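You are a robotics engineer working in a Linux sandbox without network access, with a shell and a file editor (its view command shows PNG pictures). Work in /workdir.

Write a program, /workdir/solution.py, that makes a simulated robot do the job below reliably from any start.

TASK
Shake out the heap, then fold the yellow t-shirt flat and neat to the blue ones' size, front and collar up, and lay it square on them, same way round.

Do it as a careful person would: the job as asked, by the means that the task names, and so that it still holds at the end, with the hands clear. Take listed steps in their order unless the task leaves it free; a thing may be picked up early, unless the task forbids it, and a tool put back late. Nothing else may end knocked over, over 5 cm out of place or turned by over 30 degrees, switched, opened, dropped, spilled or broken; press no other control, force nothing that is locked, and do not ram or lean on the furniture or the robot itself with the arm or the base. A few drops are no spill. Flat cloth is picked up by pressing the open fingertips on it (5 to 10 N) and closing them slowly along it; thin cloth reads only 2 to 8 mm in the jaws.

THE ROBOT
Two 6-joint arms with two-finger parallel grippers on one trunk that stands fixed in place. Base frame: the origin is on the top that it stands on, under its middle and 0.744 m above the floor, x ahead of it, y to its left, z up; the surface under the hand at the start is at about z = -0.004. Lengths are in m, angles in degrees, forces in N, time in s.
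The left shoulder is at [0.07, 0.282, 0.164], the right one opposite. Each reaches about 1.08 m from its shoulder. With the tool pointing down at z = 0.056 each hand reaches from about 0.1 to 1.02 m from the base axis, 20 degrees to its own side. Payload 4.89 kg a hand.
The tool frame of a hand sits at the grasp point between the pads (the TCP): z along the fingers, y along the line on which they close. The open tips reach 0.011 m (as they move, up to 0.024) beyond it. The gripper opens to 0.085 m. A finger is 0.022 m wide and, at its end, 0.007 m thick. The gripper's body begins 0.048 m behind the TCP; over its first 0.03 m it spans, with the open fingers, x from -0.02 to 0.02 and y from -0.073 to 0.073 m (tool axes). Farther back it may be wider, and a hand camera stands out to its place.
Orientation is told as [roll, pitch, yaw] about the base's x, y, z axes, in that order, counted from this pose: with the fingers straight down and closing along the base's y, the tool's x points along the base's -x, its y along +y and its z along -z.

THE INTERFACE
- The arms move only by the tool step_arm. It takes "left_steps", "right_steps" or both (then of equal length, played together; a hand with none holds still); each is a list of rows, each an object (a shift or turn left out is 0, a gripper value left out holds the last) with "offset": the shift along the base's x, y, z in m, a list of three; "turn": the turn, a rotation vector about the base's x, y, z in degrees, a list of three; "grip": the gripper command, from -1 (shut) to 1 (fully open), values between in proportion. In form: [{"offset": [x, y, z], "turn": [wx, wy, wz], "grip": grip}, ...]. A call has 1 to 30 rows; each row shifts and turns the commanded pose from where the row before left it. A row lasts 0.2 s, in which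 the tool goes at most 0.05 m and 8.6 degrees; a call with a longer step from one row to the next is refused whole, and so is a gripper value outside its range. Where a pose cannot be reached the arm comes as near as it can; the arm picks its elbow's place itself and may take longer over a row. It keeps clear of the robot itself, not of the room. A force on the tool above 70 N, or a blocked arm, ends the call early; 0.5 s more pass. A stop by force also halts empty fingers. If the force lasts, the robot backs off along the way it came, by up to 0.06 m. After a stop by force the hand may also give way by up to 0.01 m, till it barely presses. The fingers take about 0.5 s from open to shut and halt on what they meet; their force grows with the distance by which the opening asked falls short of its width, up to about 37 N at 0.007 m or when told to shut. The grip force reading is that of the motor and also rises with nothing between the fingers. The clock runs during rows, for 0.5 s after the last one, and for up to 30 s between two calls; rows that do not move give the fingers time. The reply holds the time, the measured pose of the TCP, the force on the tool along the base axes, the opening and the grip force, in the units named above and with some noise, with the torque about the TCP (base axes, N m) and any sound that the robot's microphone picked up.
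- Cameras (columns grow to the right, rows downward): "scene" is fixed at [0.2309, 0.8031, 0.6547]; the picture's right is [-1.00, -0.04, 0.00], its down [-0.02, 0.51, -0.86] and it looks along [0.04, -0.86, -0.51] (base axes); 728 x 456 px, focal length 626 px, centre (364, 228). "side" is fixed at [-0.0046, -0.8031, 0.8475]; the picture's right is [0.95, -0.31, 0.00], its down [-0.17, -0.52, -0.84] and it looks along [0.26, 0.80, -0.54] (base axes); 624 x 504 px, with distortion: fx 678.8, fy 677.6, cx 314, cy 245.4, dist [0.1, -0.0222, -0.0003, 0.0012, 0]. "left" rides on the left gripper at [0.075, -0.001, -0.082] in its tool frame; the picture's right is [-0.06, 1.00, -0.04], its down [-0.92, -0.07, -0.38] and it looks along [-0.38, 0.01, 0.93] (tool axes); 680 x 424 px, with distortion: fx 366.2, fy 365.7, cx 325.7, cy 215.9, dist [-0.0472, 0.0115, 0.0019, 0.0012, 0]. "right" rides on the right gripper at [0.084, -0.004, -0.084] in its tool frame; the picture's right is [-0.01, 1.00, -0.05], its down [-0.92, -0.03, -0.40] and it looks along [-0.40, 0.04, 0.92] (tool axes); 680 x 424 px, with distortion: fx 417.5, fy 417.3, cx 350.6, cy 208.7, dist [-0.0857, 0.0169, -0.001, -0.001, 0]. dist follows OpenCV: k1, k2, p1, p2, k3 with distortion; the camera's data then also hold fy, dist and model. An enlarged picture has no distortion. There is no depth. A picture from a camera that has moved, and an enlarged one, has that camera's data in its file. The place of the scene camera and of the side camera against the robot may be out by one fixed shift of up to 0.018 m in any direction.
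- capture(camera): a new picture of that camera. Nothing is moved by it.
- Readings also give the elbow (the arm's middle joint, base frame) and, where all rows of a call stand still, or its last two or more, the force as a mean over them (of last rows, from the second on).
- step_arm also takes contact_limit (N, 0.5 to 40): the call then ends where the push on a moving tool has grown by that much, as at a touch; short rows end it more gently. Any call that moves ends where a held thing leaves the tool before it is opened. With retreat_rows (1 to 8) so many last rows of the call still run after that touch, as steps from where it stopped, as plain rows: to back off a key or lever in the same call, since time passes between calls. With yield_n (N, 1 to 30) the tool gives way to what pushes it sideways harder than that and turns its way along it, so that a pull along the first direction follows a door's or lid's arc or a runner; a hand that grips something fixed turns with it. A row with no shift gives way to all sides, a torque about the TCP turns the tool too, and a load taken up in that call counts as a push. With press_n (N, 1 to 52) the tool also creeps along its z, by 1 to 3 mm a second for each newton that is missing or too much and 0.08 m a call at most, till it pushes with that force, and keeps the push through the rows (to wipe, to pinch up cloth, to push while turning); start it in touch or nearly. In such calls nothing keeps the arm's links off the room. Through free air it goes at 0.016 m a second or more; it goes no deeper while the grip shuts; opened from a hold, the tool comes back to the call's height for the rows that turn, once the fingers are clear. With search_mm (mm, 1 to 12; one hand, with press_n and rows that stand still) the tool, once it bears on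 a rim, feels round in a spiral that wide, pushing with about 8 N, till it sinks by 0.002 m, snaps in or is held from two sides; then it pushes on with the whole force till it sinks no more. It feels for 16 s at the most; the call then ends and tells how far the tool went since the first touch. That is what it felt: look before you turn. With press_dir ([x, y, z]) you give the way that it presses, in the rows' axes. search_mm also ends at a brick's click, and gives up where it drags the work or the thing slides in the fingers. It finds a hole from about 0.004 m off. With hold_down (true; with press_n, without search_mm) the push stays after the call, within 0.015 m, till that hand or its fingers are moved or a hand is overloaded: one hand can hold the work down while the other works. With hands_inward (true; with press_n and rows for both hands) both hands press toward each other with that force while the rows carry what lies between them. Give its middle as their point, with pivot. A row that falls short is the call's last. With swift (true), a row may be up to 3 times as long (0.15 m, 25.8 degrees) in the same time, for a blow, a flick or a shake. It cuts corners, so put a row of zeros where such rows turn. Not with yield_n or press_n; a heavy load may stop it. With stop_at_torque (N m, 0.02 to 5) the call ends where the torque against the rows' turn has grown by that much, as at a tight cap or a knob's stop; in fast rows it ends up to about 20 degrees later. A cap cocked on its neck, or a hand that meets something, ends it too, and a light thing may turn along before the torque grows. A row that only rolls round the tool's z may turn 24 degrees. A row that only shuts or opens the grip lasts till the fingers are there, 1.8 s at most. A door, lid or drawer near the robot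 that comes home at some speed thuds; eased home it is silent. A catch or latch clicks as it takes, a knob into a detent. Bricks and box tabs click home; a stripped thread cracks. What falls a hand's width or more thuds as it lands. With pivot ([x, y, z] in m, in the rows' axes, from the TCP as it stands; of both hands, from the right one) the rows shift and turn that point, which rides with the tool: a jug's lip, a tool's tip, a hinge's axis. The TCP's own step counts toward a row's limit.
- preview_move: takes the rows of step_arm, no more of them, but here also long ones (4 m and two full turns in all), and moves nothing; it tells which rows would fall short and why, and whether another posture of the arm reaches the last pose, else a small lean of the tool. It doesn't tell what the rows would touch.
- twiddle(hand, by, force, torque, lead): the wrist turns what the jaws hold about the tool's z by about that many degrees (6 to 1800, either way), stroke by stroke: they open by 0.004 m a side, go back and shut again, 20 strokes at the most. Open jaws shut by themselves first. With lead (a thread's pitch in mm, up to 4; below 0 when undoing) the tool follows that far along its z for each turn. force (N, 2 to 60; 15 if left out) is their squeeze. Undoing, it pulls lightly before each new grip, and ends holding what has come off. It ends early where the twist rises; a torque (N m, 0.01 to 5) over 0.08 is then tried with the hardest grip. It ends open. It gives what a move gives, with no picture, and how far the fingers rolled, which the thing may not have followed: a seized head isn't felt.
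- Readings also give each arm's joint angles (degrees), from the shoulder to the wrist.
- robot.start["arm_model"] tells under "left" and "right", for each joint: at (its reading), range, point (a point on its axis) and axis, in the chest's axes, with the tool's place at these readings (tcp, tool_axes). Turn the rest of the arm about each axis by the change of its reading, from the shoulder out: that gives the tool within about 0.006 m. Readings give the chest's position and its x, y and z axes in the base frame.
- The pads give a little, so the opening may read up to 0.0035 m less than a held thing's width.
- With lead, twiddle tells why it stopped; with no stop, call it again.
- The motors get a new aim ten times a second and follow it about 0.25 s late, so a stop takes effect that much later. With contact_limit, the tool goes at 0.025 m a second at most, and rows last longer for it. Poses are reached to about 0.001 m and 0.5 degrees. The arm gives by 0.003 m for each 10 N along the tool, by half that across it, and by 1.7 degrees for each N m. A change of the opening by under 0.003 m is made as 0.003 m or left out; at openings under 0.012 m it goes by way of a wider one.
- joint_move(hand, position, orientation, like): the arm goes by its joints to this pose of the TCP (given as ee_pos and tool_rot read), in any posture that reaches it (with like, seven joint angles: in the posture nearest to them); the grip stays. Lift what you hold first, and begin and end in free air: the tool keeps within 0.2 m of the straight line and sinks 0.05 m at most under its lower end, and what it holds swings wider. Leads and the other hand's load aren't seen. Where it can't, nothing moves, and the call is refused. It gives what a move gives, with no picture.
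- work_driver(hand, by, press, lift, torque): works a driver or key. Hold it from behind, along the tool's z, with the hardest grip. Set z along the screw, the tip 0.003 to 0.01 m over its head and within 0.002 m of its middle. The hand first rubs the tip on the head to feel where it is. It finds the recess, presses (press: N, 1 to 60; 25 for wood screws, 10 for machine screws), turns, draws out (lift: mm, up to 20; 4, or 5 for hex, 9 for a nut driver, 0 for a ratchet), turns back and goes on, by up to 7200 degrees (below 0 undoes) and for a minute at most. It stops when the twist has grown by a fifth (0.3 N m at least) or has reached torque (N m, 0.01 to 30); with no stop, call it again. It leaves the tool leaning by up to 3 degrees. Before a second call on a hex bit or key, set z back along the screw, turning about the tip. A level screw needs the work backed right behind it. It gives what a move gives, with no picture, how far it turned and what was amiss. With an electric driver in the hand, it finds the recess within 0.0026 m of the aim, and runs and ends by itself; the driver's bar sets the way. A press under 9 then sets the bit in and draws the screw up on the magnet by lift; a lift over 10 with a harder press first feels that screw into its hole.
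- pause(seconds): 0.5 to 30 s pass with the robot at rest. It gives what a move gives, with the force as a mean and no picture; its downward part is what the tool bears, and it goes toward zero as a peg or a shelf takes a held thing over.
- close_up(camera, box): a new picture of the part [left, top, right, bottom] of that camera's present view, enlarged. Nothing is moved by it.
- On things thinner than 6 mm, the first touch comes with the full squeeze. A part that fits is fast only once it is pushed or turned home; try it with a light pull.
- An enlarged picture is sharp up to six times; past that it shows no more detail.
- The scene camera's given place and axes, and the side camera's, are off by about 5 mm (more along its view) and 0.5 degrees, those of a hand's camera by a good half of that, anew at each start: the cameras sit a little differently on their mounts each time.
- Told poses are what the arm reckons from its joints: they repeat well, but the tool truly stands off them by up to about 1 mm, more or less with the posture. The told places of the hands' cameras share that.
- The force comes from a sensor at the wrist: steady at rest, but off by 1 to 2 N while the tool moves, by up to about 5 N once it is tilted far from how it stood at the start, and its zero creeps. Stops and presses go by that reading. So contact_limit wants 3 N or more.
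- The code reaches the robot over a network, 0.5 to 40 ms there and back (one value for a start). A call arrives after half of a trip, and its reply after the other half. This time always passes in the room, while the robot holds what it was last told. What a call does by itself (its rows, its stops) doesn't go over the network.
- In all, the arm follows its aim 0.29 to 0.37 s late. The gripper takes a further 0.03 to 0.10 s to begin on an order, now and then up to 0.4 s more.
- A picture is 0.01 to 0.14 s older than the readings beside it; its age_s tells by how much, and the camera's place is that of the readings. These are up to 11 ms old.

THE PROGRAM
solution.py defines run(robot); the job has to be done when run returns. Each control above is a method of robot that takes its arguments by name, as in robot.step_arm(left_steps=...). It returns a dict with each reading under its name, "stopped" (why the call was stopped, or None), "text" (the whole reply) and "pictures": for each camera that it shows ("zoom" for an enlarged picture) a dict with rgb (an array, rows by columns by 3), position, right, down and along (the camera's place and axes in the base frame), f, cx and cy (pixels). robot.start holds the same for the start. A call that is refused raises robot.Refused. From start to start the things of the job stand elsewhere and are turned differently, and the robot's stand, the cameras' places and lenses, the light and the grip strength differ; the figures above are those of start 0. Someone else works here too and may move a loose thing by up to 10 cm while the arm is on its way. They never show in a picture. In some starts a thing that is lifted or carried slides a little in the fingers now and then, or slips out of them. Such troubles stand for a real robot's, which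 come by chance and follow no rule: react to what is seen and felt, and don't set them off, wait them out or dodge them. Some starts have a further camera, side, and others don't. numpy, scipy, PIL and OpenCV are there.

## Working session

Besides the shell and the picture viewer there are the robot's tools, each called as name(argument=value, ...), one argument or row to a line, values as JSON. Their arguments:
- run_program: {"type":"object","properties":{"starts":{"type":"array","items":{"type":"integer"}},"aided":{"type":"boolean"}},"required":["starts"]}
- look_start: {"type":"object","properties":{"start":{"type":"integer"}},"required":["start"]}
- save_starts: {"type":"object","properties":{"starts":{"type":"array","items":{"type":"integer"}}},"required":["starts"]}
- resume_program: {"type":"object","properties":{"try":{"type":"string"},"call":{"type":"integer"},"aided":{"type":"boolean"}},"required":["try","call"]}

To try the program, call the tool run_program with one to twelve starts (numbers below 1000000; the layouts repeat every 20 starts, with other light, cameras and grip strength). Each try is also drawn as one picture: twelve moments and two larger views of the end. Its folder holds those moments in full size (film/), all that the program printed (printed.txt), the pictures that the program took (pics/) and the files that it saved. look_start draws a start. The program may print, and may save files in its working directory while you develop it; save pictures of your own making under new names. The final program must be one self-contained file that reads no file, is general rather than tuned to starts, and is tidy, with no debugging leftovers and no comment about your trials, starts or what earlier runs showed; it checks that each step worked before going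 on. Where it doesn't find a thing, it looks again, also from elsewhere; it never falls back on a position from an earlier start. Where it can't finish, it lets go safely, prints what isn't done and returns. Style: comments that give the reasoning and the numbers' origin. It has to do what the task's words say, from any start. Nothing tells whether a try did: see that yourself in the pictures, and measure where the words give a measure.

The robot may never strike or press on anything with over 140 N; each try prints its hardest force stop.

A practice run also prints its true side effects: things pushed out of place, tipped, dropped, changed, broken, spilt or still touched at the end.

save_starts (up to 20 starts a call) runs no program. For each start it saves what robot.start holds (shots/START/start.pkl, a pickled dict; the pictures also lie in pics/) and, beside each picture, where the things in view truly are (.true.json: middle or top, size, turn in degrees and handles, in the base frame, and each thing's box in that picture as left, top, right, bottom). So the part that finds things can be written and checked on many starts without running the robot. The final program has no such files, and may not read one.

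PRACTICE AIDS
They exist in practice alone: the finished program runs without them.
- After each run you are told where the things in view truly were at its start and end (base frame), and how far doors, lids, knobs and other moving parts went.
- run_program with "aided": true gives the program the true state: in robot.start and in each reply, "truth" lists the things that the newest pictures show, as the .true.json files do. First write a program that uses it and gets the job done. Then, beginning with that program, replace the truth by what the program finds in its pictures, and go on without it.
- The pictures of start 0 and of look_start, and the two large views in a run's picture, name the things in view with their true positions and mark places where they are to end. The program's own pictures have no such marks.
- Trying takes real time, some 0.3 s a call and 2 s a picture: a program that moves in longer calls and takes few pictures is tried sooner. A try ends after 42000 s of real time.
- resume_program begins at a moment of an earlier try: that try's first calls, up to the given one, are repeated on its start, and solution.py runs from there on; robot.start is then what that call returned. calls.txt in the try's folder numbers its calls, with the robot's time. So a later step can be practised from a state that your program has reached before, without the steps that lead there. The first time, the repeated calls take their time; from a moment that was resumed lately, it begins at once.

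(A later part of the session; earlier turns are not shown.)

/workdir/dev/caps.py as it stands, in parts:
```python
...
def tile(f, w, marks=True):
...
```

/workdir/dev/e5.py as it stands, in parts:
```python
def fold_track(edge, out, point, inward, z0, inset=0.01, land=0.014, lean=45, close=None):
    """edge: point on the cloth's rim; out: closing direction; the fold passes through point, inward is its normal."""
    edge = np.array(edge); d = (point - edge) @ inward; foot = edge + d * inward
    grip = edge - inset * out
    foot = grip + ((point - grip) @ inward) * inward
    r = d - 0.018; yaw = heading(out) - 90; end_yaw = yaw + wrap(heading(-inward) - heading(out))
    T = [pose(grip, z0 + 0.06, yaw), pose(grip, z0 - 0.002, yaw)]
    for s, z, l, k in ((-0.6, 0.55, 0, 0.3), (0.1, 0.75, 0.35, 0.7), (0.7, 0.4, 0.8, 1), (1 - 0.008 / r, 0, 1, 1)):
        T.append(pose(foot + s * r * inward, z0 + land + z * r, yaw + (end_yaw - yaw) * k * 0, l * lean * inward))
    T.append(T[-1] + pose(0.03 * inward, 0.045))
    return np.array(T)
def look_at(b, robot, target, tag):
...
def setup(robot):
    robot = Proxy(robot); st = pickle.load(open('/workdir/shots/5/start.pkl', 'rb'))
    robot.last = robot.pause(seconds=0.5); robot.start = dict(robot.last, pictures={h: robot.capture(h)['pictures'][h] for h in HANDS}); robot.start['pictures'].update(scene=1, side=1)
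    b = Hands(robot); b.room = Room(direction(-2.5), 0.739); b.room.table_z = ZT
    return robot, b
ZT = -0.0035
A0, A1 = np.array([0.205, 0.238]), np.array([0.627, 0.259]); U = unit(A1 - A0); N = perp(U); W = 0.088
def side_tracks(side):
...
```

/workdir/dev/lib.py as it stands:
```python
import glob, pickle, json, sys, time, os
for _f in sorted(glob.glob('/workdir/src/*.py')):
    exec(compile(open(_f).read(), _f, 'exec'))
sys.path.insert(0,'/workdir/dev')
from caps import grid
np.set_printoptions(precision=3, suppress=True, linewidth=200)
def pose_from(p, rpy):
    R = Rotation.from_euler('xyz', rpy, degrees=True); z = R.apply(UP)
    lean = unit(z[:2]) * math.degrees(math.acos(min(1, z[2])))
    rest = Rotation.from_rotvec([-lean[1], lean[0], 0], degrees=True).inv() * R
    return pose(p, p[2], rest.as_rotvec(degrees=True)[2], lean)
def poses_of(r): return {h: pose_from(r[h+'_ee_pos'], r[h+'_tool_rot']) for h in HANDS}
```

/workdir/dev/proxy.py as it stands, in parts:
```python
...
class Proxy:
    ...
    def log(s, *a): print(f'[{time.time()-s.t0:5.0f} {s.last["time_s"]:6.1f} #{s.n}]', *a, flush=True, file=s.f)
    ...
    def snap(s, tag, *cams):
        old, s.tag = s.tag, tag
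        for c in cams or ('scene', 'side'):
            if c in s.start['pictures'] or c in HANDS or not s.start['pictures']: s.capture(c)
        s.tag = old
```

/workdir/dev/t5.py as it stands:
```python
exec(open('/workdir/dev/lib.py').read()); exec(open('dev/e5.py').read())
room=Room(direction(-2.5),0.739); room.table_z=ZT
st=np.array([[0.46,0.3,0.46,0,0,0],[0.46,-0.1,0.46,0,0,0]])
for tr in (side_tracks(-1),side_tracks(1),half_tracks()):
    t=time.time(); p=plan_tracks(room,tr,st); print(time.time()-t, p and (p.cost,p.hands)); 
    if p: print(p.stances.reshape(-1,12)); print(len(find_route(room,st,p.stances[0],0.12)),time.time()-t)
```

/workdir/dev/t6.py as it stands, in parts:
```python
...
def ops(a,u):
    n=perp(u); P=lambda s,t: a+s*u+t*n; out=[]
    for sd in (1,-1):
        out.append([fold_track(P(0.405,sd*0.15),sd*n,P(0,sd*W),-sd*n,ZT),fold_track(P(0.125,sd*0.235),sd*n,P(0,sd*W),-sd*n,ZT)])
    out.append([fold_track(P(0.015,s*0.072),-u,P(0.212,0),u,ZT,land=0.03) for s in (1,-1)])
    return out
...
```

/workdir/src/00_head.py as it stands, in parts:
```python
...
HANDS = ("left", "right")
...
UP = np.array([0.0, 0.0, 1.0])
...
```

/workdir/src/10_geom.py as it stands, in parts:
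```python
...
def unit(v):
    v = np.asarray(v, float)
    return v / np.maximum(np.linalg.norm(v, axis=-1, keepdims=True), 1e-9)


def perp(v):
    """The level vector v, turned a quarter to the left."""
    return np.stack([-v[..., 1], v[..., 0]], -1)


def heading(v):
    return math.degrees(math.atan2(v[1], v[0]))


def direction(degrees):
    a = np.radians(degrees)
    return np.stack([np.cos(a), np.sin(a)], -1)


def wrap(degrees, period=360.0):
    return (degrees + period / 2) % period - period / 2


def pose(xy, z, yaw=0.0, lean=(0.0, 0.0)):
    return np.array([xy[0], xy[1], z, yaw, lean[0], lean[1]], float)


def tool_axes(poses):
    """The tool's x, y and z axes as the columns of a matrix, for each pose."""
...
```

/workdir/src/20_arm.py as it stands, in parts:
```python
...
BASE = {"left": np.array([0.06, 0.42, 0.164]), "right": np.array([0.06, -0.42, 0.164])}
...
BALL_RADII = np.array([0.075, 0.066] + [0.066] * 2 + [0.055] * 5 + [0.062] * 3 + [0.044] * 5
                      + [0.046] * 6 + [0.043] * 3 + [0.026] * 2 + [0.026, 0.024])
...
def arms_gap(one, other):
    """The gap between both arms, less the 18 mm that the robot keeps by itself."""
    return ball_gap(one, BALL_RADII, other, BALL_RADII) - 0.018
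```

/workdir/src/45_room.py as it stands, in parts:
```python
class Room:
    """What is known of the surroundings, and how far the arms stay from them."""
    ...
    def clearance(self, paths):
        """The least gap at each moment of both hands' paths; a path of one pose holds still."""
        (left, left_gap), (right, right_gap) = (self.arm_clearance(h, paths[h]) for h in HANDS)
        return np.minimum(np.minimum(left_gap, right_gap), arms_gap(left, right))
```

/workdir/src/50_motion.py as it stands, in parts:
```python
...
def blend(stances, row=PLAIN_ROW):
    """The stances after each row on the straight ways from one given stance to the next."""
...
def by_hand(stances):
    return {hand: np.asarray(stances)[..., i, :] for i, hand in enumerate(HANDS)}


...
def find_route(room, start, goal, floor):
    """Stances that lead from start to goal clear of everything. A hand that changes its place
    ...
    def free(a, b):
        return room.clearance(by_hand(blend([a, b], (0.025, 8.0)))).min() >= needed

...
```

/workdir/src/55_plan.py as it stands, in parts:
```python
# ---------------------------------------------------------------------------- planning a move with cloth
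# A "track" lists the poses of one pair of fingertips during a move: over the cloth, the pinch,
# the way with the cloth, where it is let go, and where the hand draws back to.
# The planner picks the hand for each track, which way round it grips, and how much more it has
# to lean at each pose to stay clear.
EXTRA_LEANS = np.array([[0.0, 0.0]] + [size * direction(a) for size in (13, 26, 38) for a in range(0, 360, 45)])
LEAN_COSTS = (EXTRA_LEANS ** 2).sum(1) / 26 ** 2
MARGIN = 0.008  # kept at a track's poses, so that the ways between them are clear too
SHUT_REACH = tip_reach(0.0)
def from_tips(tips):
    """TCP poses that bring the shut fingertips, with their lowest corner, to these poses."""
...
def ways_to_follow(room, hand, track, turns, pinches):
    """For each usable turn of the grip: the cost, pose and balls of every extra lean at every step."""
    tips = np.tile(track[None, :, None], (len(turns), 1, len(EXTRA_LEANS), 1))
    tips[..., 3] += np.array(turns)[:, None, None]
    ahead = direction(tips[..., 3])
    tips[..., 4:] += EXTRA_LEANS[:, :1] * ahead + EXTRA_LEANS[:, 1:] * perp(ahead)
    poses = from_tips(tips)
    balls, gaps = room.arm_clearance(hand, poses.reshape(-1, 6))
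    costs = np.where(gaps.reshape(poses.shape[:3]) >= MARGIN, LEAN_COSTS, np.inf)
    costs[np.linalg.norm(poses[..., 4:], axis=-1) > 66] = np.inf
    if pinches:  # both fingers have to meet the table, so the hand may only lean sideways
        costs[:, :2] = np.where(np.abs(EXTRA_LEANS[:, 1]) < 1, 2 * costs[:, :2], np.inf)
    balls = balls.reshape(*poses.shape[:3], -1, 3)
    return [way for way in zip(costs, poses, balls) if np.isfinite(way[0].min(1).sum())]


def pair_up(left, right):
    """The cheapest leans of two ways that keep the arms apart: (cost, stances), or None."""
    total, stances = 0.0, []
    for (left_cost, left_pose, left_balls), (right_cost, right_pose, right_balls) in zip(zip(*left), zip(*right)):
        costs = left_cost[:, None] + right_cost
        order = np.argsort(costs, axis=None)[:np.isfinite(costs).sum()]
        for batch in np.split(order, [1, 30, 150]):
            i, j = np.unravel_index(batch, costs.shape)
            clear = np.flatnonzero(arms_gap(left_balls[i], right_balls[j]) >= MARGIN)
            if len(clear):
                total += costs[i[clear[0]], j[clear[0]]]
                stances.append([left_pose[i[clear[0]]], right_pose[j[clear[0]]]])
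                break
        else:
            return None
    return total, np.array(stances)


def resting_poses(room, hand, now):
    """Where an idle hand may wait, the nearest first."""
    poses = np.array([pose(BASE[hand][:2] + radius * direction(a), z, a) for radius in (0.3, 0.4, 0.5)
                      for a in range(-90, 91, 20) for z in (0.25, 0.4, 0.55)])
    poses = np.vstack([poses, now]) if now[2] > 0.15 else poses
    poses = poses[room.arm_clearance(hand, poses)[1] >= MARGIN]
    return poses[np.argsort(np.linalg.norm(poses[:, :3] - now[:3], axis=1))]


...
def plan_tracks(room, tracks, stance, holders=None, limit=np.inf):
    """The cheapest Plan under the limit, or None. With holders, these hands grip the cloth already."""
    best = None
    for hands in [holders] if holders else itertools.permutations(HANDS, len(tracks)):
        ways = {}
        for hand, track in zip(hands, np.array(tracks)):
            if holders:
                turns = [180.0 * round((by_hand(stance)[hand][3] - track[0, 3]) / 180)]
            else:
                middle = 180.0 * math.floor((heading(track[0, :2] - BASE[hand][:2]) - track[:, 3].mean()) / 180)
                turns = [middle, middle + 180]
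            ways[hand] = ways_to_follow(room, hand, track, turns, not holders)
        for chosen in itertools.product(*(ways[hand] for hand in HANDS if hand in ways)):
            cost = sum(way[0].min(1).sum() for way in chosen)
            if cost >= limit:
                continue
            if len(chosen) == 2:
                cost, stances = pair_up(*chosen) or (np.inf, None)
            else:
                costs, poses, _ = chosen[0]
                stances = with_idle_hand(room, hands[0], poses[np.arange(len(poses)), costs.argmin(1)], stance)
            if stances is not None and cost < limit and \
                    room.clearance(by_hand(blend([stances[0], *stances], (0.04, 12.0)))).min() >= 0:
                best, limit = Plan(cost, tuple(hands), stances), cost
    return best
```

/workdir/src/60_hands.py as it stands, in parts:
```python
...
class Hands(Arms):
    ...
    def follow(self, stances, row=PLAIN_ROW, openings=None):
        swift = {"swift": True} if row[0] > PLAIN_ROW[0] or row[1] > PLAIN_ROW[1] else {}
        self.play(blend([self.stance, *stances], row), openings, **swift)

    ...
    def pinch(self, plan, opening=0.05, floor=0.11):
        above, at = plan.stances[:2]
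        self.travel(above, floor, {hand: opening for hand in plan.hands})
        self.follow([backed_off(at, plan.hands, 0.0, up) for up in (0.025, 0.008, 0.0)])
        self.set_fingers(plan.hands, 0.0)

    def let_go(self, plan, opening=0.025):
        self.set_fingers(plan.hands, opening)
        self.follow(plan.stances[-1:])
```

```bash
cd /workdir && cat > dev/t7.py <<'EOF'
exec(open('/workdir/dev/t6.py').read().split('res=[]')[0])
for x,y,th in ((0.42,0.18,0),(0.46,0.2,180)):
    u=direction(th); a=np.array([x,y])-0.212*u; tr=ops(a,u)[2]
    hands=HANDS if th==0 else HANDS[::-1]
    ways={}
    for hand,track in zip(hands,tr):
        middle = 180.0 * math.floor((heading(track[0, :2] - BASE[hand][:2]) - track[:, 3].mean()) / 180)
        ways[hand]=ways_to_follow(room,hand,track,[middle,middle+180],True)
    for l,r in itertools.product(ways['left'],ways['right']):
        print(th,l[1][0,0,3],r[1][0,0,3])
        for k in (0,1,3,5,6):
            D=np.linalg.norm(l[2][k][:,None,:,None]-r[2][k][None,:,None],axis=-1)-BALL_RADII[:,None]-BALL_RADII
            G=D.min((2,3)); G2=np.where(np.isfinite(l[0][k][:,None]+r[0][k]),G,-9)
            print('   ',k,round(G[0,0],3),[int(v) for v in np.unravel_index(D[0,0].argmin(),D.shape[2:])],round(G2.max(),3))
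EOF
python3 dev/t7.py
```

```text
0 -90.0 -90.0
    0 -0.032 [29, 28] 0.059
    1 -0.032 [29, 28] 0.034
    3 -0.032 [29, 28] 0.147
    5 -0.032 [29, 28] 0.091
    6 -0.032 [29, 28] -0.032
0 -90.0 90.0
    0 0.006 [29, 29] 0.098
    1 0.006 [29, 29] 0.07
    3 0.006 [29, 29] 0.175
    5 0.006 [29, 29] 0.135
    6 0.006 [29, 29] 0.006
0 90.0 -90.0
    0 -0.024 [28, 28] 0.022
    1 -0.024 [28, 28] 0.015
    3 -0.024 [28, 28] 0.105
    5 -0.024 [28, 28] 0.047
    6 -0.024 [28, 28] -0.024
0 90.0 90.0
    0 -0.032 [28, 29] 0.057
    1 -0.032 [28, 29] 0.03
    3 -0.032 [28, 29] 0.147
    5 -0.032 [28, 29] 0.091
    6 -0.032 [28, 29] -0.032
180 -90.0 -90.0
    0 -0.032 [29, 28] 0.15
    1 -0.032 [29, 28] 0.15
    3 -0.032 [29, 28] 0.147
    5 -0.032 [29, 28] 0.016
    6 -0.032 [29, 28] 0.032
180 -90.0 90.0
    0 0.006 [29, 29] 0.184
    1 0.006 [29, 29] 0.184
    3 0.006 [29, 29] 0.175
    5 0.006 [29, 29] 0.018
    6 0.006 [29, 29] 0.074
180 90.0 -90.0
    0 -0.024 [28, 28] 0.107
    1 -0.024 [28, 28] 0.107
    3 -0.024 [28, 28] 0.105
    5 -0.024 [28, 28] -0.003
    6 -0.024 [28, 28] 0.009
180 90.0 90.0
    0 -0.032 [28, 29] 0.15
    1 -0.032 [28, 29] 0.15
    3 -0.032 [28, 29] 0.147
    5 -0.032 [28, 29] -0.003
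    6 -0.032 [28, 29] 0.035
```

```bash
cd /workdir && python3 - <<'EOF'
p='/workdir/src/55_plan.py'; s=open(p).read()
s=s.replace("""EXTRA_LEANS = np.array([[0.0, 0.0]] + [size * direction(a) for size in (13, 26, 38) for a in range(0, 360, 45)])""",
"""EXTRA_LEANS = np.vstack([size * direction(np.arange(count) * 360 / count)
                         for size, count in ((0, 1), (10, 8), (21, 12), (33, 16), (46, 16))])""")
s=s.replace("""    poses = from_tips(tips)
""","""    poses = from_tips(tips)
    for end in (0, -1) if pinches else (-1,):
        ends = poses[:, end]
        ends[..., :3] += 0.02 * UP - 0.04 * tool_axes(ends.reshape(-1, 6))[..., 2].reshape(len(turns), -1, 3)
""")
s=s.replace("""    tips = np.tile(track[None""","""    track = np.vstack([track[:1 if pinches else 0], track, track[-1:]])
    tips = np.tile(track[None""")
s=s.replace("during a move: over the cloth, the pinch,\n# the way with the cloth, where it is let go, and where the hand draws back to.","during a move, from the pinch to where the\n# cloth is let go; a pose drawn back from the cloth is added at both ends.")
open(p,'w').write(s)
p='/workdir/dev/e5.py'; s=open(p).read()
s=s.replace("T = [pose(grip, z0 + 0.06, yaw), pose(grip, z0 - 0.002, yaw)]","T = [pose(grip, z0 - 0.002, yaw)]")
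s=s.replace("    T.append(T[-1] + pose(0.03 * inward, 0.045))\n","")
open(p,'w').write(s)
EOF
python3 dev/t6.py; python3 dev/t5.py | grep -v "^ \[\|^\[\["
```

```text
325 28.516515970230103
[  3.019   0.46    0.18  195.   ] [0.296 0.592 2.132]
[  8.056   0.46    0.22  180.   ] [0.74  0.74  6.577]
[ 8.907  0.42   0.18  75.   ] [0.    0.148 8.759]
[  9.812   0.42    0.18  270.   ] [1.453 1.601 6.759]
[ 10.129   0.46    0.22  285.   ] [1.305 0.444 8.38 ]
[ 10.172   0.46    0.22  165.   ] [0.888 0.592 8.692]
[ 11.022   0.46    0.26  180.   ] [1.096 3.349 6.577]
[ 11.433   0.42    0.22  285.   ] [1.453 1.305 8.676]
[12.525  0.46   0.18  75.   ] [ 0.148  0.    12.377]
[ 12.577   0.42    0.18  195.   ] [1.096 9.349 2.132]
[14.173  0.42   0.18  90.   ] [3.37  1.453 9.351]
[ 14.453   0.42    0.22  180.   ] [1.453 3.349 9.651]
[15.457  0.46   0.22  30.   ] [ 2.192  3.201 10.064]
[15.726  0.42   0.22  75.   ] [ 2.609  0.592 12.525]
[ 16.124   0.46    0.22  330.   ] [4.675 1.453 9.997]
[ 16.277   0.42    0.22  270.   ] [3.37  4.527 8.38 ]
[ 16.441   0.46    0.22  195.   ] [ 0.592  3.349 12.5  ]
[17.496  0.42   0.22  90.   ] [ 3.37   1.453 12.673]
[17.737  0.42   0.18  60.   ] [8.534 0.444 8.759]
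[ 18.867   0.46    0.18  345.   ] [ 2.757  0.948 15.161]
[ 19.478   0.42    0.26  195.   ] [ 2.905 10.358  6.214]
[ 22.098   0.42    0.22  195.   ] [ 1.453  9.854 10.791]
[ 22.201   0.38    0.22  180.   ] [ 4.822  7.223 10.155]
[23.462  0.46   0.22  15.   ] [ 7.688  1.836 13.938]
[25.021  0.46   0.22   0.   ] [ 7.096  1.907 16.018]
[np.float64(0.6307692307692307), np.float64(0.6307692307692307), np.float64(0.16923076923076924)]
0.03449392318725586 (np.float64(3.211538461538461), ('left', 'right'))
3 0.038617849349975586
0.025234460830688477 None
0.02659773826599121 None
```

```bash
cd /workdir && python3 - <<'EOF'
p='/workdir/dev/e5.py'; s=open(p).read()
s=s[:s.index("A0, A1 =")]
s+='''
def lay_tracks(grips, outs, width, length, end, d, z0, extra=0.02, top=None):
    """grips[0] ends up to the left of the drag direction d."""
    T = []; across0 = heading(grips[0] - grips[1]); mid0 = (grips[0] + grips[1]) / 2
    turn = wrap(heading(perp(d)) - across0); top = top or length + 0.04
    for g, o, s in zip(grips, outs, (1, -1)):
        yaw = heading(o) - 90; yaw1 = yaw + wrap(across0 - yaw, 180); side = s * width / 2 * perp(d)
        start = end - (length + extra) * d
        w0 = min(width, np.linalg.norm(grips[0] - grips[1]))
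        T.append(np.array([pose(g, z0 - 0.002, yaw), pose(mid0 + s * w0 / 2 * direction(across0), z0 + 0.12, (yaw + yaw1) / 2),
                           pose((mid0 + start) / 2 + s * w0 / 2 * direction(across0 + turn / 2), z0 + top * 0.85, yaw1 + turn / 2),
                           pose(start + side, z0 + top, yaw1 + turn),
                           pose((start + end) / 2 + side, z0 + top / 2 + 0.02, yaw1 + turn, 15 * d),
                           pose(end + side, z0 + 0.012, yaw1 + turn, 35 * d)]))
    return T
W = 0.088
def ops(a, u):
    n = perp(u); P = lambda s, t: a + s * u + t * n; out = []
    for sd in (1, -1):
        out.append([fold_track(P(0.405, sd * 0.15), sd * n, P(0, sd * W), -sd * n, ZT), fold_track(P(0.125, sd * 0.235), sd * n, P(0, sd * W), -sd * n, ZT)])
    out.append([fold_track(P(0.015, s * 0.072), -u, P(0.212, 0), u, ZT, land=0.03) for s in (1, -1)])
    return out
G = [np.array([0.247, 0.372]), np.array([0.27, 0.108])]; O = [unit([-1, 0.45]), unit([-1, -0.65])]
def relay(c, th):
    u = direction(th)
    return lay_tracks(G[::-1], O[::-1], 0.262, 0.375, np.array(c) - 0.155 * u, -u, ZT)
def run(robot):
    robot, b = setup(robot)
    plan = plan_tracks(b.room, relay(C, TH), b.stance); robot.log(plan)
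    b.pinch(plan); robot.snap('shut', 'left', 'right')
    b.follow([*plan.stances[2:5], plan.stances[4]], (0.08, 16)); robot.snap('hang', 'side', 'scene')
    b.follow(plan.stances[5:-1]); b.let_go(plan)
    look_at(b, robot, C, 'flat'); robot.snap('flat', 'side')
C, TH = (0.45, 0.22), 285
'''
open(p,'w').write(s)
EOF
cat > dev/t5.py <<'EOF'
exec(open('/workdir/dev/lib.py').read()); exec(open('dev/e5.py').read())
room=Room(direction(-2.5),0.739); room.table_z=ZT
st=np.array([[0.46,0.3,0.46,0,0,0],[0.46,-0.1,0.46,0,0,0]])
for c,th in (((0.45,0.22),285),((0.43,0.2),270),((0.43,0.2),75),((0.45,0.2),300),((0.42,0.2),330)):
    tr=relay(c,th)
    t=time.time(); p=plan_tracks(room,tr,st); print(time.time()-t, p and (p.cost,p.hands)); 
    if p: print(p.stances.reshape(-1,12)); print(len(find_route(room,st,p.stances[0],0.12)))
    else:
        for h in HANDS:
            for track in tr:
                middle = 180.0 * math.floor((heading(track[0, :2] - BASE[h][:2]) - track[:, 3].mean()) / 180)
                print(h,[[w[0].min(1) for w in ways_to_follow(room,h,track[:k],[middle,middle+180],True)] for k in (1,6)])
EOF
python3 dev/t5.py
```

```text
0.02600383758544922 None
left [[array([0., 0., 0.]), array([0., 0., 0.])], [array([0.  , 0.  , 0.  , 0.  , 0.  , 0.  , 3.13, 3.13]), array([0.   , 0.   , 0.   , 0.   , 0.   , 0.   , 1.611, 1.611])]]
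left [[], []]
right [[array([0., 0., 0.])], [array([0.   , 0.   , 0.   , 0.   , 0.   , 0.   , 0.148, 0.652])]]
right [[array([0., 0., 0.])], [array([0.   , 0.   , 0.   , 0.   , 0.148, 0.148, 3.13 , 3.13 ])]]
0.022477149963378906 None
left [[array([0., 0., 0.]), array([0., 0., 0.])], [array([0.   , 0.   , 0.   , 0.   , 0.   , 0.   , 0.148, 0.148])]]
left [[], []]
right [[array([0., 0., 0.])], [array([0.   , 0.   , 0.   , 0.   , 0.   , 0.   , 0.652, 0.652])]]
right [[array([0., 0., 0.])], [array([0.  , 0.  , 0.  , 0.  , 0.  , 0.  , 3.13, 3.13])]]
0.02213597297668457 None
left [[array([0., 0., 0.])], [array([0., 0., 0., 0., 0., 0., 0., 0.])]]
left [[], []]
right [[array([0., 0., 0.]), array([0., 0., 0.])], []]
right [[array([0., 0., 0.])], [array([0.   , 0.   , 0.   , 0.652, 3.13 , 0.   , 0.   , 0.   ])]]
0.022176504135131836 None
left [[array([0., 0., 0.]), array([0., 0., 0.])], [array([0.   , 0.   , 0.   , 0.   , 0.   , 0.   , 1.611, 1.611]), array([0.   , 0.   , 0.   , 0.   , 0.   , 0.   , 3.13 , 1.611])]]
left [[], []]
right [[array([0., 0., 0.])], [array([0.   , 0.   , 0.   , 0.   , 0.   , 0.   , 0.148, 0.148])]]
right [[array([0., 0., 0.])], [array([0.   , 0.   , 0.   , 0.148, 0.652, 0.148, 1.611, 1.611])]]
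0.02257680892944336 None
left [[array([0., 0., 0.]), array([0., 0., 0.])], [array([0.   , 0.   , 0.   , 0.   , 0.   , 0.   , 1.611, 0.652]), array([0.   , 0.   , 0.   , 0.   , 0.   , 0.   , 1.611, 0.652])]]
left [[], []]
right [[array([0., 0., 0.]), array([0., 0., 0.])], [array([0., 0., 0., 0., 0., 0., 0., 0.])]]
right [[array([0., 0., 0.])], [array([0.   , 0.   , 0.   , 0.148, 1.611, 0.148, 0.148, 0.652])]]
```

```bash
cd /workdir && python3 - <<'EOF'
p='/workdir/dev/e5.py'; s=open(p).read()
s=s[:s.index("G = [np.array")]
s+='''
def frame(t):
    c = np.array(t['own_corners'])[:, :2]; neck = np.array(t['neck'][:2]); u = unit(c[:2].mean(0) - neck)
    return neck - 0.009 * u, u, c
def hem_relay(t, c, th):
    a, u, K = frame(t); n = perp(u); G = sorted(K[:2], key=lambda p: -p @ n); O = [unit(u + n), unit(u - n)]
    return lay_tracks([g - 0.002 * o for g, o in zip(G, O)], O, 0.278, 0.41, np.array(c) + 0.19 * direction(th), direction(th), ZT)
def shoulder_relay(a, u, c, th):
    n = perp(u); G = [a + 0.052 * u + s * 0.128 * n for s in (-1, 1)]; O = [unit(-u + s * 0.5 * n) for s in (-1, 1)]
    return lay_tracks(G, O, 0.255, 0.365, np.array(c) - 0.15 * direction(th), -direction(th), ZT)
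def do_lay(b, robot, tr, tag):
    plan = plan_tracks(b.room, tr, b.stance); robot.log(plan)
    b.pinch(plan); robot.snap(tag + 'shut', 'left', 'right')
    b.follow([*plan.stances[2:5], plan.stances[4]], (0.08, 16)); robot.snap(tag + 'hang', 'side')
    b.follow(plan.stances[5:-1]); b.let_go(plan)
    look_at(b, robot, C, tag + 'done')
def run(robot):
    robot, b = setup(robot)
    do_lay(b, robot, hem_relay(robot.truth['shirt'], C, TH), 'hem')
    if VAR: do_lay(b, robot, shoulder_relay(*frame(robot.truth['shirt'])[:2], C, TH), 'sh')
    for k, tag in enumerate('lrh'):
        if k != 1: a, u, _ = frame(robot.truth['shirt'])
        plan = plan_tracks(b.room, ops(a, u)[k], b.stance); robot.log(tag, plan)
        b.pinch(plan); robot.snap(tag + 'shut', 'left', 'right')
        b.follow(plan.stances[2:-1], (0.035, 8.3)); robot.snap(tag + 'over', 'left', 'right', 'side')
        b.let_go(plan)
        look_at(b, robot, C, tag + 'done')
    robot.snap('end', 'side', 'scene')
C, TH = (0.45, 0.22), 285
VAR = int(os.getcwd().split('/')[-1][:3]) % 2 if 'runs' in os.getcwd() else 0
'''
open(p,'w').write(s)
EOF
cat > dev/t5.py <<'EOF'
exec(open('/workdir/dev/lib.py').read()); exec(open('dev/e5.py').read())
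room=Room(direction(-2.5),0.739); room.table_z=ZT
st=np.array([[0.46,0.3,0.46,0,0,0],[0.46,-0.1,0.46,0,0,0]])
T={'own_corners':[[0.617, 0.402, 0.006], [0.632, 0.123, 0.012], [0.34, 0.037, -0.002], [0.32, 0.381, -0.002]],'neck': [0.214, 0.239, -0.001]}
for c,th in (((0.45,0.22),285),((0.46,0.23),282),((0.44,0.21),288),((0.43,0.2),270),((0.43,0.2),75),((0.45,0.2),300),((0.42,0.2),330)):
    u=direction(th); a=np.array(c)-0.212*u
    print(c,th,[(p:=plan_tracks(room,tr,st)) and round(p.cost,1) for tr in [hem_relay(T,c,th),shoulder_relay(a,u,c,th)]+ops(a,u)])
EOF
python3 dev/t5.py
```

```text
(0.45, 0.22) 285 [np.float64(2.1), np.float64(3.8), np.float64(1.5), np.float64(0.4), np.float64(8.4)]
(0.46, 0.23) 282 [np.float64(2.1), np.float64(3.8), np.float64(1.5), np.float64(1.5), np.float64(8.4)]
(0.44, 0.21) 288 [np.float64(2.1), np.float64(4.0), np.float64(1.5), np.float64(0.4), None]
(0.43, 0.2) 270 [np.float64(2.4), np.float64(3.4), np.float64(2.4), np.float64(1.6), np.float64(6.8)]
(0.43, 0.2) 75 [np.float64(6.3), np.float64(3.3), np.float64(0.6), np.float64(0.3), np.float64(12.5)]
(0.45, 0.2) 300 [np.float64(2.0), np.float64(17.9), np.float64(0.3), np.float64(0.8), None]
(0.42, 0.2) 330 [np.float64(3.2), np.float64(6.1), np.float64(0.3), np.float64(0.3), None]
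```

```bash
cd /workdir && python3 - <<'EOF'
p='/workdir/src/55_plan.py'; s=open(p).read()
i=s.index("def pair_up"); j=s.index("def resting_poses")
s=s[:i]+'''def pair_up(room, left, right, limit):
    """Cheap leans for two ways that keep the arms apart, step by step: (cost, stances), or None."""
    total, stances, before = 0.0, [], None
    for (left_cost, left_pose, left_balls), (right_cost, right_pose, right_balls) in zip(zip(*left), zip(*right)):
        costs = left_cost[:, None] + right_cost
        changes = LEAN_CHANGES[before[0]][:, None] + LEAN_CHANGES[before[1]] if before else 0.0
        order = np.argsort(np.where(total + costs < limit, costs + changes, np.inf), axis=None)
        order = order[:(total + costs < limit).sum()]

        def apart():
            for batch in np.split(order, [1, 40, 250, 800]):
                i, j = np.unravel_index(batch, costs.shape)
                clear = arms_gap(left_balls[i], right_balls[j]) >= MARGIN
                yield from list(zip(i[clear], j[clear]))[:16:2]

        for before in apart():
            stance = np.array([left_pose[before[0]], right_pose[before[1]]])
            if not stances or room.is_free([stances[-1], stance]):
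                break
        else:
            return None
        total += costs[before]
        stances.append(stance)
    return total, np.array(stances)


'''+s[j:]
s=s.replace("MARGIN = 0.008","LEAN_CHANGES = ((EXTRA_LEANS[:, None] - EXTRA_LEANS) ** 2).sum(-1) / 40 ** 2\nMARGIN = 0.006")
s=s.replace("pair_up(*chosen) or","pair_up(room, *chosen, limit) or")
s=s.replace("""            if stances is not None and cost < limit and \\
                    room.clearance(by_hand(blend([stances[0], *stances], (0.04, 12.0)))).min() >= 0:
""","""            if stances is not None and (len(chosen) == 2 or room.is_free(stances)):
""")
open(p,'w').write(s)
p='/workdir/src/45_room.py'; s=open(p).read()
s=s.rstrip()+'''

    def is_free(self, stances, gap=0.0):
        return self.clearance(by_hand(blend(stances, (0.03, 10.0)))).min() >= gap

'''
open(p,'w').write(s)
p='/workdir/src/50_motion.py'; s=open(p).read()
s=s.replace("return room.clearance(by_hand(blend([a, b], (0.025, 8.0)))).min() >= needed","return room.is_free([a, b], needed)")
open(p,'w').write(s)
EOF
time python3 dev/t5.py; python3 dev/t6.py
```

```text
(0.45, 0.22) 285 [np.float64(2.2), np.float64(3.8), np.float64(1.5), np.float64(0.4), np.float64(8.4)]
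(0.46, 0.23) 282 [np.float64(2.2), np.float64(3.2), np.float64(1.5), np.float64(1.6), np.float64(8.4)]
(0.44, 0.21) 288 [np.float64(2.2), np.float64(3.8), np.float64(0.9), np.float64(0.4), np.float64(8.7)]
(0.43, 0.2) 270 [np.float64(2.1), np.float64(3.4), np.float64(2.4), np.float64(1.6), np.float64(6.8)]
(0.43, 0.2) 75 [np.float64(6.3), np.float64(3.3), np.float64(0.6), np.float64(0.1), np.float64(12.4)]
(0.45, 0.2) 300 [np.float64(2.1), np.float64(7.1), np.float64(0.3), np.float64(0.8), np.float64(12.5)]
(0.42, 0.2) 330 [np.float64(3.2), np.float64(6.3), np.float64(0.3), np.float64(0.3), None]
325 31.279768705368042
[  3.019   0.46    0.18  195.   ] [0.296 0.592 2.132]
[  7.908   0.46    0.22  180.   ] [0.74  0.592 6.577]
[ 8.907  0.42   0.18  75.   ] [0.    0.148 8.759]
[  9.213   0.46    0.22  165.   ] [0.888 0.592 7.734]
[  9.345   0.46    0.22  195.   ] [0.444 3.349 5.552]
[  9.503   0.42    0.18  195.   ] [0.948 6.423 2.132]
[  9.717   0.46    0.26  180.   ] [1.096 2.044 6.577]
[  9.812   0.42    0.18  270.   ] [1.453 1.601 6.759]
[ 10.129   0.46    0.22  285.   ] [1.305 0.444 8.38 ]
[ 11.581   0.42    0.22  285.   ] [1.453 1.305 8.824]
[ 11.729   0.46    0.26  285.   ] [1.453 1.896 8.38 ]
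[12.673  0.46   0.18  75.   ] [ 0.148  0.    12.525]
[ 13.855   0.38    0.18  270.   ] [3.874 1.601 8.38 ]
[ 14.305   0.42    0.22  180.   ] [1.453 3.349 9.503]
[14.321  0.42   0.18  90.   ] [3.518 1.453 9.351]
[ 14.396   0.46    0.22  300.   ] [ 0.592  0.8   13.004]
[14.448  0.42   0.22  15.   ] [ 1.331  1.601 11.516]
[ 14.82   0.46   0.22 330.  ] [4.675 1.453 8.692]
[ 14.988   0.46    0.26  300.   ] [ 0.888  1.096 13.004]
[15.43  0.42  0.22 75.  ] [ 2.609  0.444 12.377]
[15.605  0.46   0.22  30.   ] [ 2.34   3.201 10.064]
[15.814  0.46   0.18  60.   ] [ 2.044  0.592 13.178]
[ 16.058   0.42    0.22  195.   ] [ 1.453 10.001  4.604]
[ 16.277   0.42    0.22  270.   ] [3.37  4.527 8.38 ]
[ 17.225   0.38    0.22  270.   ] [3.874 4.675 8.676]
[np.float64(0.6646153846153846), np.float64(0.6523076923076923), np.float64(0.2246153846153846)]
real	0m1.870s
user	0m1.988s
sys	0m0.078s
```

```bash
cd /workdir && sed -i 's/^C, TH = .*/C, TH = (0.44, 0.21), 280/' dev/e5.py && cat src/*.py dev/proxy.py dev/e5.py > solution.py && python3 -c "import solution"
```

```text
(no output)
```

resume_program(
  try="005_start45",
  call=57,
  aided=true,
)

```text
start 45: the program ran to its end; ended at 153 s after 68 calls; force stops 1, the hardest at 81 N; side effects: pressed on wall utility with the arm or base; picture: runs/007_start45/film.png
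truly, at the start (base frame, m): yellow t-shirt middle [0.276, 0.149, 0.027], its own corners (two of the hem, then the upper outer ends) [[0.243, 0.142, 0.005], [0.267, 0.132, -0.002], [0.322, 0.056, -0.002], [0.262, 0.252, -0.002]], the middle of its top edge [0.321, 0.161, -0.002], 22% lying open; folded blue t-shirt middle [0.476, -0.171, 0.027]; folded blue t-shirt middle [0.469, -0.167, 0.007]
truly, at the end (base frame, m): yellow t-shirt middle [0.48, 0.106, 0.009], its own corners (two of the hem, then the upper outer ends) [[0.492, 0.04, 0.006], [0.449, 0.006, 0.011], [0.496, 0.072, 0.005], [0.664, 0.108, 0.011]], the middle of its top edge [0.479, -0.008, 0.007], 37% lying open; folded blue t-shirt middle [0.476, -0.171, 0.027]; folded blue t-shirt middle [0.469, -0.167, 0.007]
```

resume_program(
  try="005_start45",
  call=57,
  aided=true,
)

```text
start 45: the program ran to its end; ended at 133 s after 56 calls; force stops 0; side effects: pressed on wall utility with the arm or base; picture: runs/008_start45/film.png
truly, at the start (base frame, m): yellow t-shirt middle [0.276, 0.149, 0.027], its own corners (two of the hem, then the upper outer ends) [[0.243, 0.142, 0.005], [0.267, 0.132, -0.002], [0.322, 0.056, -0.002], [0.262, 0.252, -0.002]], the middle of its top edge [0.321, 0.161, -0.002], 22% lying open; folded blue t-shirt middle [0.476, -0.171, 0.027]; folded blue t-shirt middle [0.469, -0.167, 0.007]
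truly, at the end (base frame, m): yellow t-shirt middle [0.469, 0.097, 0.01], its own corners (two of the hem, then the upper outer ends) [[0.512, 0.018, 0.009], [0.436, -0.009, 0.003], [0.419, 0.077, 0.01], [0.644, 0.107, 0.006]], the middle of its top edge [0.471, -0.018, -0.001], 37% lying open; folded blue t-shirt middle [0.476, -0.171, 0.027]; folded blue t-shirt middle [0.469, -0.167, 0.007]
```

```bash
cd /workdir; ls -l --time-style=full-iso runs/007_start45/{start.pkl,log.txt} runs/008_start45/{start.pkl,log.txt}; grep -v "^  *\[\[\|^  *\[ *[0-9]\.[0-9]\|^ *$\|^        " runs/007_start45/log.txt | grep -v "cap.*\(shut\|over\|hang\)" | sed 's/the right forearm.*//; s/hardest press.*//' | cut -c1-210; python3 dev/maps.py 5 1.2 0.15,0.75,-0.1,0.55 runs/007_start45/cap*done.pkl runs/008_start45/cap*done.pkl
```

```text
-rw-r--r-- 1 agent agent  22118 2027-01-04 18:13:58.779704258 +0000 runs/007_start45/log.txt
-rw-r--r-- 1 agent agent 868961 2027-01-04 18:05:52.479791470 +0000 runs/007_start45/start.pkl
-rw-r--r-- 1 agent agent  17753 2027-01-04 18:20:34.728326402 +0000 runs/008_start45/log.txt
-rw-r--r-- 1 agent agent 868961 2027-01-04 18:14:33.825584655 +0000 runs/008_start45/start.pkl
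[    1   74.0 #2]   cap left  [[0.617, 0.402, 0.006], [0.632, 0.123, 0.012], [0.34, 0.037, -0.002], [0.32, 0.381, -0.002]] [0.214, 0.239, -0.001] 0.87 0.031
[    2   74.0 #3]   cap right  [[0.617, 0.402, 0.006], [0.632, 0.123, 0.012], [0.34, 0.037, -0.002], [0.32, 0.381, -0.002]] [0.214, 0.239, -0.001] 0.87 0.031
[    2   74.0 #3] Plan(cost=np.float64(2.054733727810651), hands=('left', 'right'), stances=array([[[ 6.15668926e-01,  4.00507271e-01,  7.89440850e-02,
[    5   77.9 #4]   11r swift=True l:[0.6152,0.4003,0.08] F[-0.6,0.0,0.3] o50.3 r:[0.6299,0.1239,0.0788] F[0.6,0.2,-0.4] o50.3 
[   11   79.2 #5]   3r l:[0.6154,0.4004,0.0203] F[-0.5,0.0,1.8] o50.3 r:[0.6301,0.124,0.0198] F[1.0,0.2,2.1] o50.3 
[   27   80.8 #6]   1r l:[0.6155,0.3991,0.023] F[-1.3,-3.5,8.0] o2.7 r:[0.6301,0.126,0.0227] F[-0.4,3.5,6.3] o3.1 
[   57   84.0 #9]   12r swift=True l:[0.5299,0.4692,0.4737] F[-2.9,-1.1,0.0] o2.3 r:[0.2574,0.409,0.4748] F[4.0,1.0,-0.4] o2.7 
[   90   87.5 #11]   14r l:[0.6116,0.0321,0.0337] F[-4.4,-0.2,-1.0] o2.3 r:[0.3387,-0.014,0.0348] F[2.1,1.1,0.8] o2.7 
[   99   88.5 #12]   1r l:[0.6124,0.0332,0.0343] F[-1.9,0.0,-0.9] o25.7 r:[0.3375,-0.0152,0.0335] F[-0.2,0.6,0.4] o25.0 
[  105   89.6 #13]   2r l:[0.6165,0.0109,0.0873] F[-1.5,-0.4,-1.0] o25.7 r:[0.3417,-0.0377,0.0861] F[0.2,-0.3,-0.4] o25.0 
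[  108   91.8 #14]   7r swift=True l:[0.4848,0.2122,0.5134] F[-1.0,-0.5,-1.2] o85.0 r:[0.3804,-0.037,0.2501] F[0.9,0.3,-1.0] o25.0 
[  109   91.8 #15]   cap left hemdone [[0.602, 0.016, 0.002], [0.32, -0.026, 0.01], [0.182, 0.277, 0.007], [0.553, 0.322, -0.002]] [0.399, 0.404, -0.002] 0.91 0.021
[  109   91.8 #15] Plan(cost=np.float64(3.6553254437869818), hands=('right', 'left'), stances=array([[[ 5.31998906e-01,  3.80669955e-01,  7.89440850e-02,
[  111   95.0 #16]   12r swift=True l:[0.5322,0.3813,0.0802] F[-0.3,-0.1,-0.1] o50.3 r:[0.2774,0.342,0.0781] F[0.3,-0.2,0.0] o49.9 
[  115   96.5 #17]   4r l:[0.5359,0.3803,0.0224] F[-0.2,-0.3,0.3] o50.3 r:[0.2811,0.3443,0.0206] F[-0.1,0.1,1.9] o49.9 
[  130   97.9 #18]   1r l:[0.5365,0.3797,0.0244] F[-2.5,0.3,6.3] o2.7 r:[0.282,0.3446,0.0236] F[1.1,-1.2,6.4] o2.3 
[  165  100.8 #21]   10r swift=True l:[0.6065,0.001,0.4279] F[-1.0,0.0,-1.0] o2.3 r:[0.3535,-0.044,0.4259] F[0.6,0.2,0.0] o2.3 
[  202  103.9 #23]   12r l:[0.5424,0.3875,0.0377] F[-0.7,-0.8,-0.2] o2.3 r:[0.2892,0.3424,0.0348] F[0.1,0.0,-0.7] o2.3 
[  213  104.9 #24]   1r l:[0.5424,0.3874,0.0377] F[-0.5,-0.4,-0.2] o25.7 r:[0.2894,0.3424,0.0355] F[0.1,0.2,-0.3] o25.4 
[  220  106.1 #25]   2r l:[0.5416,0.4111,0.0921] F[-0.4,-0.6,-1.0] o25.7 r:[0.2996,0.342,0.0941] F[0.0,0.6,0.2] o25.4 
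[  224  109.2 #26]   11r swift=True l:[0.4849,0.2115,0.5135] F[-0.8,-0.1,-1.3] o85.0 r:[0.3794,-0.0378,0.249] F[0.5,0.1,-0.5] o25.4 
[  225  109.2 #27]   cap left shdone [[0.636, 0.034, 0.008], [0.351, -0.024, 0.01], [0.19, 0.278, 0.004], [0.584, 0.359, -0.002]] [0.403, 0.409, -0.002] 0.93 0.02
[  225  109.2 #27] l Plan(cost=np.float64(1.4526627218934909), hands=('right', 'left'), stances=array([[[ 6.47915382e-01,  3.44988629e-01,  7.89440850e-02,
[  227  111.9 #28]   10r swift=True l:[0.6473,0.3446,0.0802] F[-0.2,-0.3,0.2] o49.9 r:[0.6243,0.0528,0.0785] F[0.8,0.7,-0.3] o50.3 
[  232  113.2 #29]   3r l:[0.6477,0.3446,0.0206] F[-0.4,-0.2,1.1] o50.3 r:[0.6245,0.0528,0.0198] F[0.5,0.3,3.2] o50.3 
[  249  114.6 #30]   1r l:[0.648,0.3445,0.0227] F[-1.5,-0.7,4.6] o0.0 r:[0.6251,0.0534,0.0228] F[-1.2,-0.4,8.5] o3.1 
[  288  118.2 #33]   13r l:[0.3808,0.2764,0.0375] F[-1.4,-1.1,0.7] o0.0 r:[0.5219,0.0299,0.0337] F[0.7,0.4,-0.8] o3.1 
[  299  119.3 #37]   1r l:[0.3808,0.2765,0.0372] F[-1.2,-1.1,0.4] o25.0 r:[0.5218,0.03,0.0336] F[0.4,0.3,-0.8] o25.4 
[  305  120.4 #38]   2r l:[0.3563,0.2583,0.0828] F[-1.5,-1.3,0.4] o25.0 r:[0.4942,0.0233,0.081] F[-0.2,-0.4,-1.1] o25.4 
[  308  123.1 #39]   10r swift=True l:[0.4839,0.2121,0.5141] F[-1.2,-0.1,-1.4] o84.6 r:[0.3789,-0.0373,0.2495] F[1.0,0.7,0.1] o25.4 
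[  309  123.1 #40]   cap left ldone [[0.517, 0.019, 0.012], [0.372, -0.029, 0.01], [0.204, 0.269, 0.005], [0.603, 0.34, -0.002]] [0.421, 0.406, 0.001] 0.83 0.033
[  309  123.1 #40] r Plan(cost=np.float64(0.2958579881656805), hands=('right', 'left'), stances=array([[[ 2.08798077e-01,  2.46622005e-01,  7.89440850e-02,
[  311  125.8 #41]   10r swift=True l:[0.2083,0.2456,0.0801] F[-0.4,-0.1,0.0] o49.9 r:[0.3509,-0.0079,0.0791] F[0.4,0.5,0.7] o50.3 
[  316  127.3 #42]   4r l:[0.2093,0.2423,0.0217] F[-0.5,-0.3,0.8] o49.9 r:[0.3511,-0.0082,0.02] F[0.0,-0.6,1.0] o50.3 
[  329  128.6 #43]   1r l:[0.2101,0.2417,0.024] F[1.5,0.6,8.6] o1.6 r:[0.3525,-0.0079,0.0227] F[2.4,1.3,8.7] o2.3 
[  360  131.6 #46]   11r l:[0.4767,0.306,0.0338] F[-2.0,-0.4,-1.7] o1.6 r:[0.4536,0.0144,0.0336] F[-0.1,0.9,0.6] o2.3 
[  372  132.8 #50]   1r l:[0.4765,0.3061,0.0339] F[-1.8,-0.4,-1.8] o25.0 r:[0.4536,0.0143,0.0335] F[-0.2,0.8,0.6] o25.4 
[  379  133.8 #51]   2r l:[0.5045,0.3129,0.0825] F[-2.1,-0.1,-2.7] o25.0 r:[0.4811,0.0205,0.0817] F[-0.1,1.2,0.8] o25.4 
[  382  137.5 #52]   10r swift=True l:[0.4855,0.2121,0.5124] F[-1.2,-0.1,-1.8] o85.0 r:[0.3797,-0.0375,0.25] F[0.0,0.5,0.3] o25.4 
[  383  137.5 #53]   cap left rdone [[0.506, 0.02, 0.012], [0.455, -0.016, 0.013], [0.462, 0.314, 0.021], [0.597, 0.339, -0.002]] [0.406, 0.396, -0.001] 0.64 0.032
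[  383  137.5 #53] h Plan(cost=np.float64(8.3801775147929), hands=('left', 'right'), stances=array([[[ 5.02411678e-01,  3.97946610e-01,  7.86057838e-02,
[  386  140.5 #54]   7r swift=True l:[0.5023,0.3981,0.0789] F[-0.7,-0.2,-0.8] o50.3 r:[0.3368,0.3666,0.0791] F[0.6,0.3,-0.5] o50.3 
[  395  142.0 #55]   4r l:[0.492,0.3957,0.022] F[-1.7,-0.2,0.6] o50.3 r:[0.3367,0.3669,0.0214] F[0.3,0.1,3.7] o50.7 
[  417  143.7 #56]   1r l:[0.493,0.3956,0.024] F[-1.7,-0.8,6.8] o2.3 r:[0.3372,0.367,0.0243] F[1.1,-0.3,9.8] o4.3 
[  461  147.8 #59]   17r l:[0.5515,0.0235,0.049] F[-2.9,-0.2,-1.2] o2.3 r:[0.4012,0.0026,0.0535] F[0.3,0.3,-0.8] o3.1 
[  473  148.9 #63]   1r l:[0.5515,0.0234,0.049] F[-2.4,-0.2,-1.2] o25.4 r:[0.4012,0.0024,0.0535] F[-0.1,-0.4,-1.0] o25.4 
[  480  150.0 #64]   2r l:[0.554,-0.0028,0.0982] F[-2.0,-0.3,-1.7] o25.4 r:[0.3908,-0.0238,0.1042] F[-0.1,0.4,-1.1] o25.4 
[  485  152.9 #65]   11r swift=True l:[0.4842,0.2124,0.5117] F[-0.9,-0.4,-1.4] o85.0 r:[0.3798,-0.0376,0.2498] F[1.0,0.2,0.0] o25.4 
[  486  152.9 #66]   cap left hdone [[0.492, 0.04, 0.006], [0.449, 0.006, 0.011], [0.496, 0.072, 0.005], [0.664, 0.108, 0.011]] [0.479, -0.008, 0.007] 0.37 0.036
[  486  152.9 #67]   cap side end [[0.492, 0.04, 0.006], [0.449, 0.006, 0.011], [0.496, 0.072, 0.005], [0.664, 0.108, 0.011]] [0.479, -0.008, 0.007] 0.37 0.036
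[  486  152.9 #68]   cap scene end [[0.492, 0.04, 0.006], [0.449, 0.006, 0.011], [0.496, 0.072, 0.005], [0.664, 0.108, 0.011]] [0.479, -0.008, 0.007] 0.37 0.036
```

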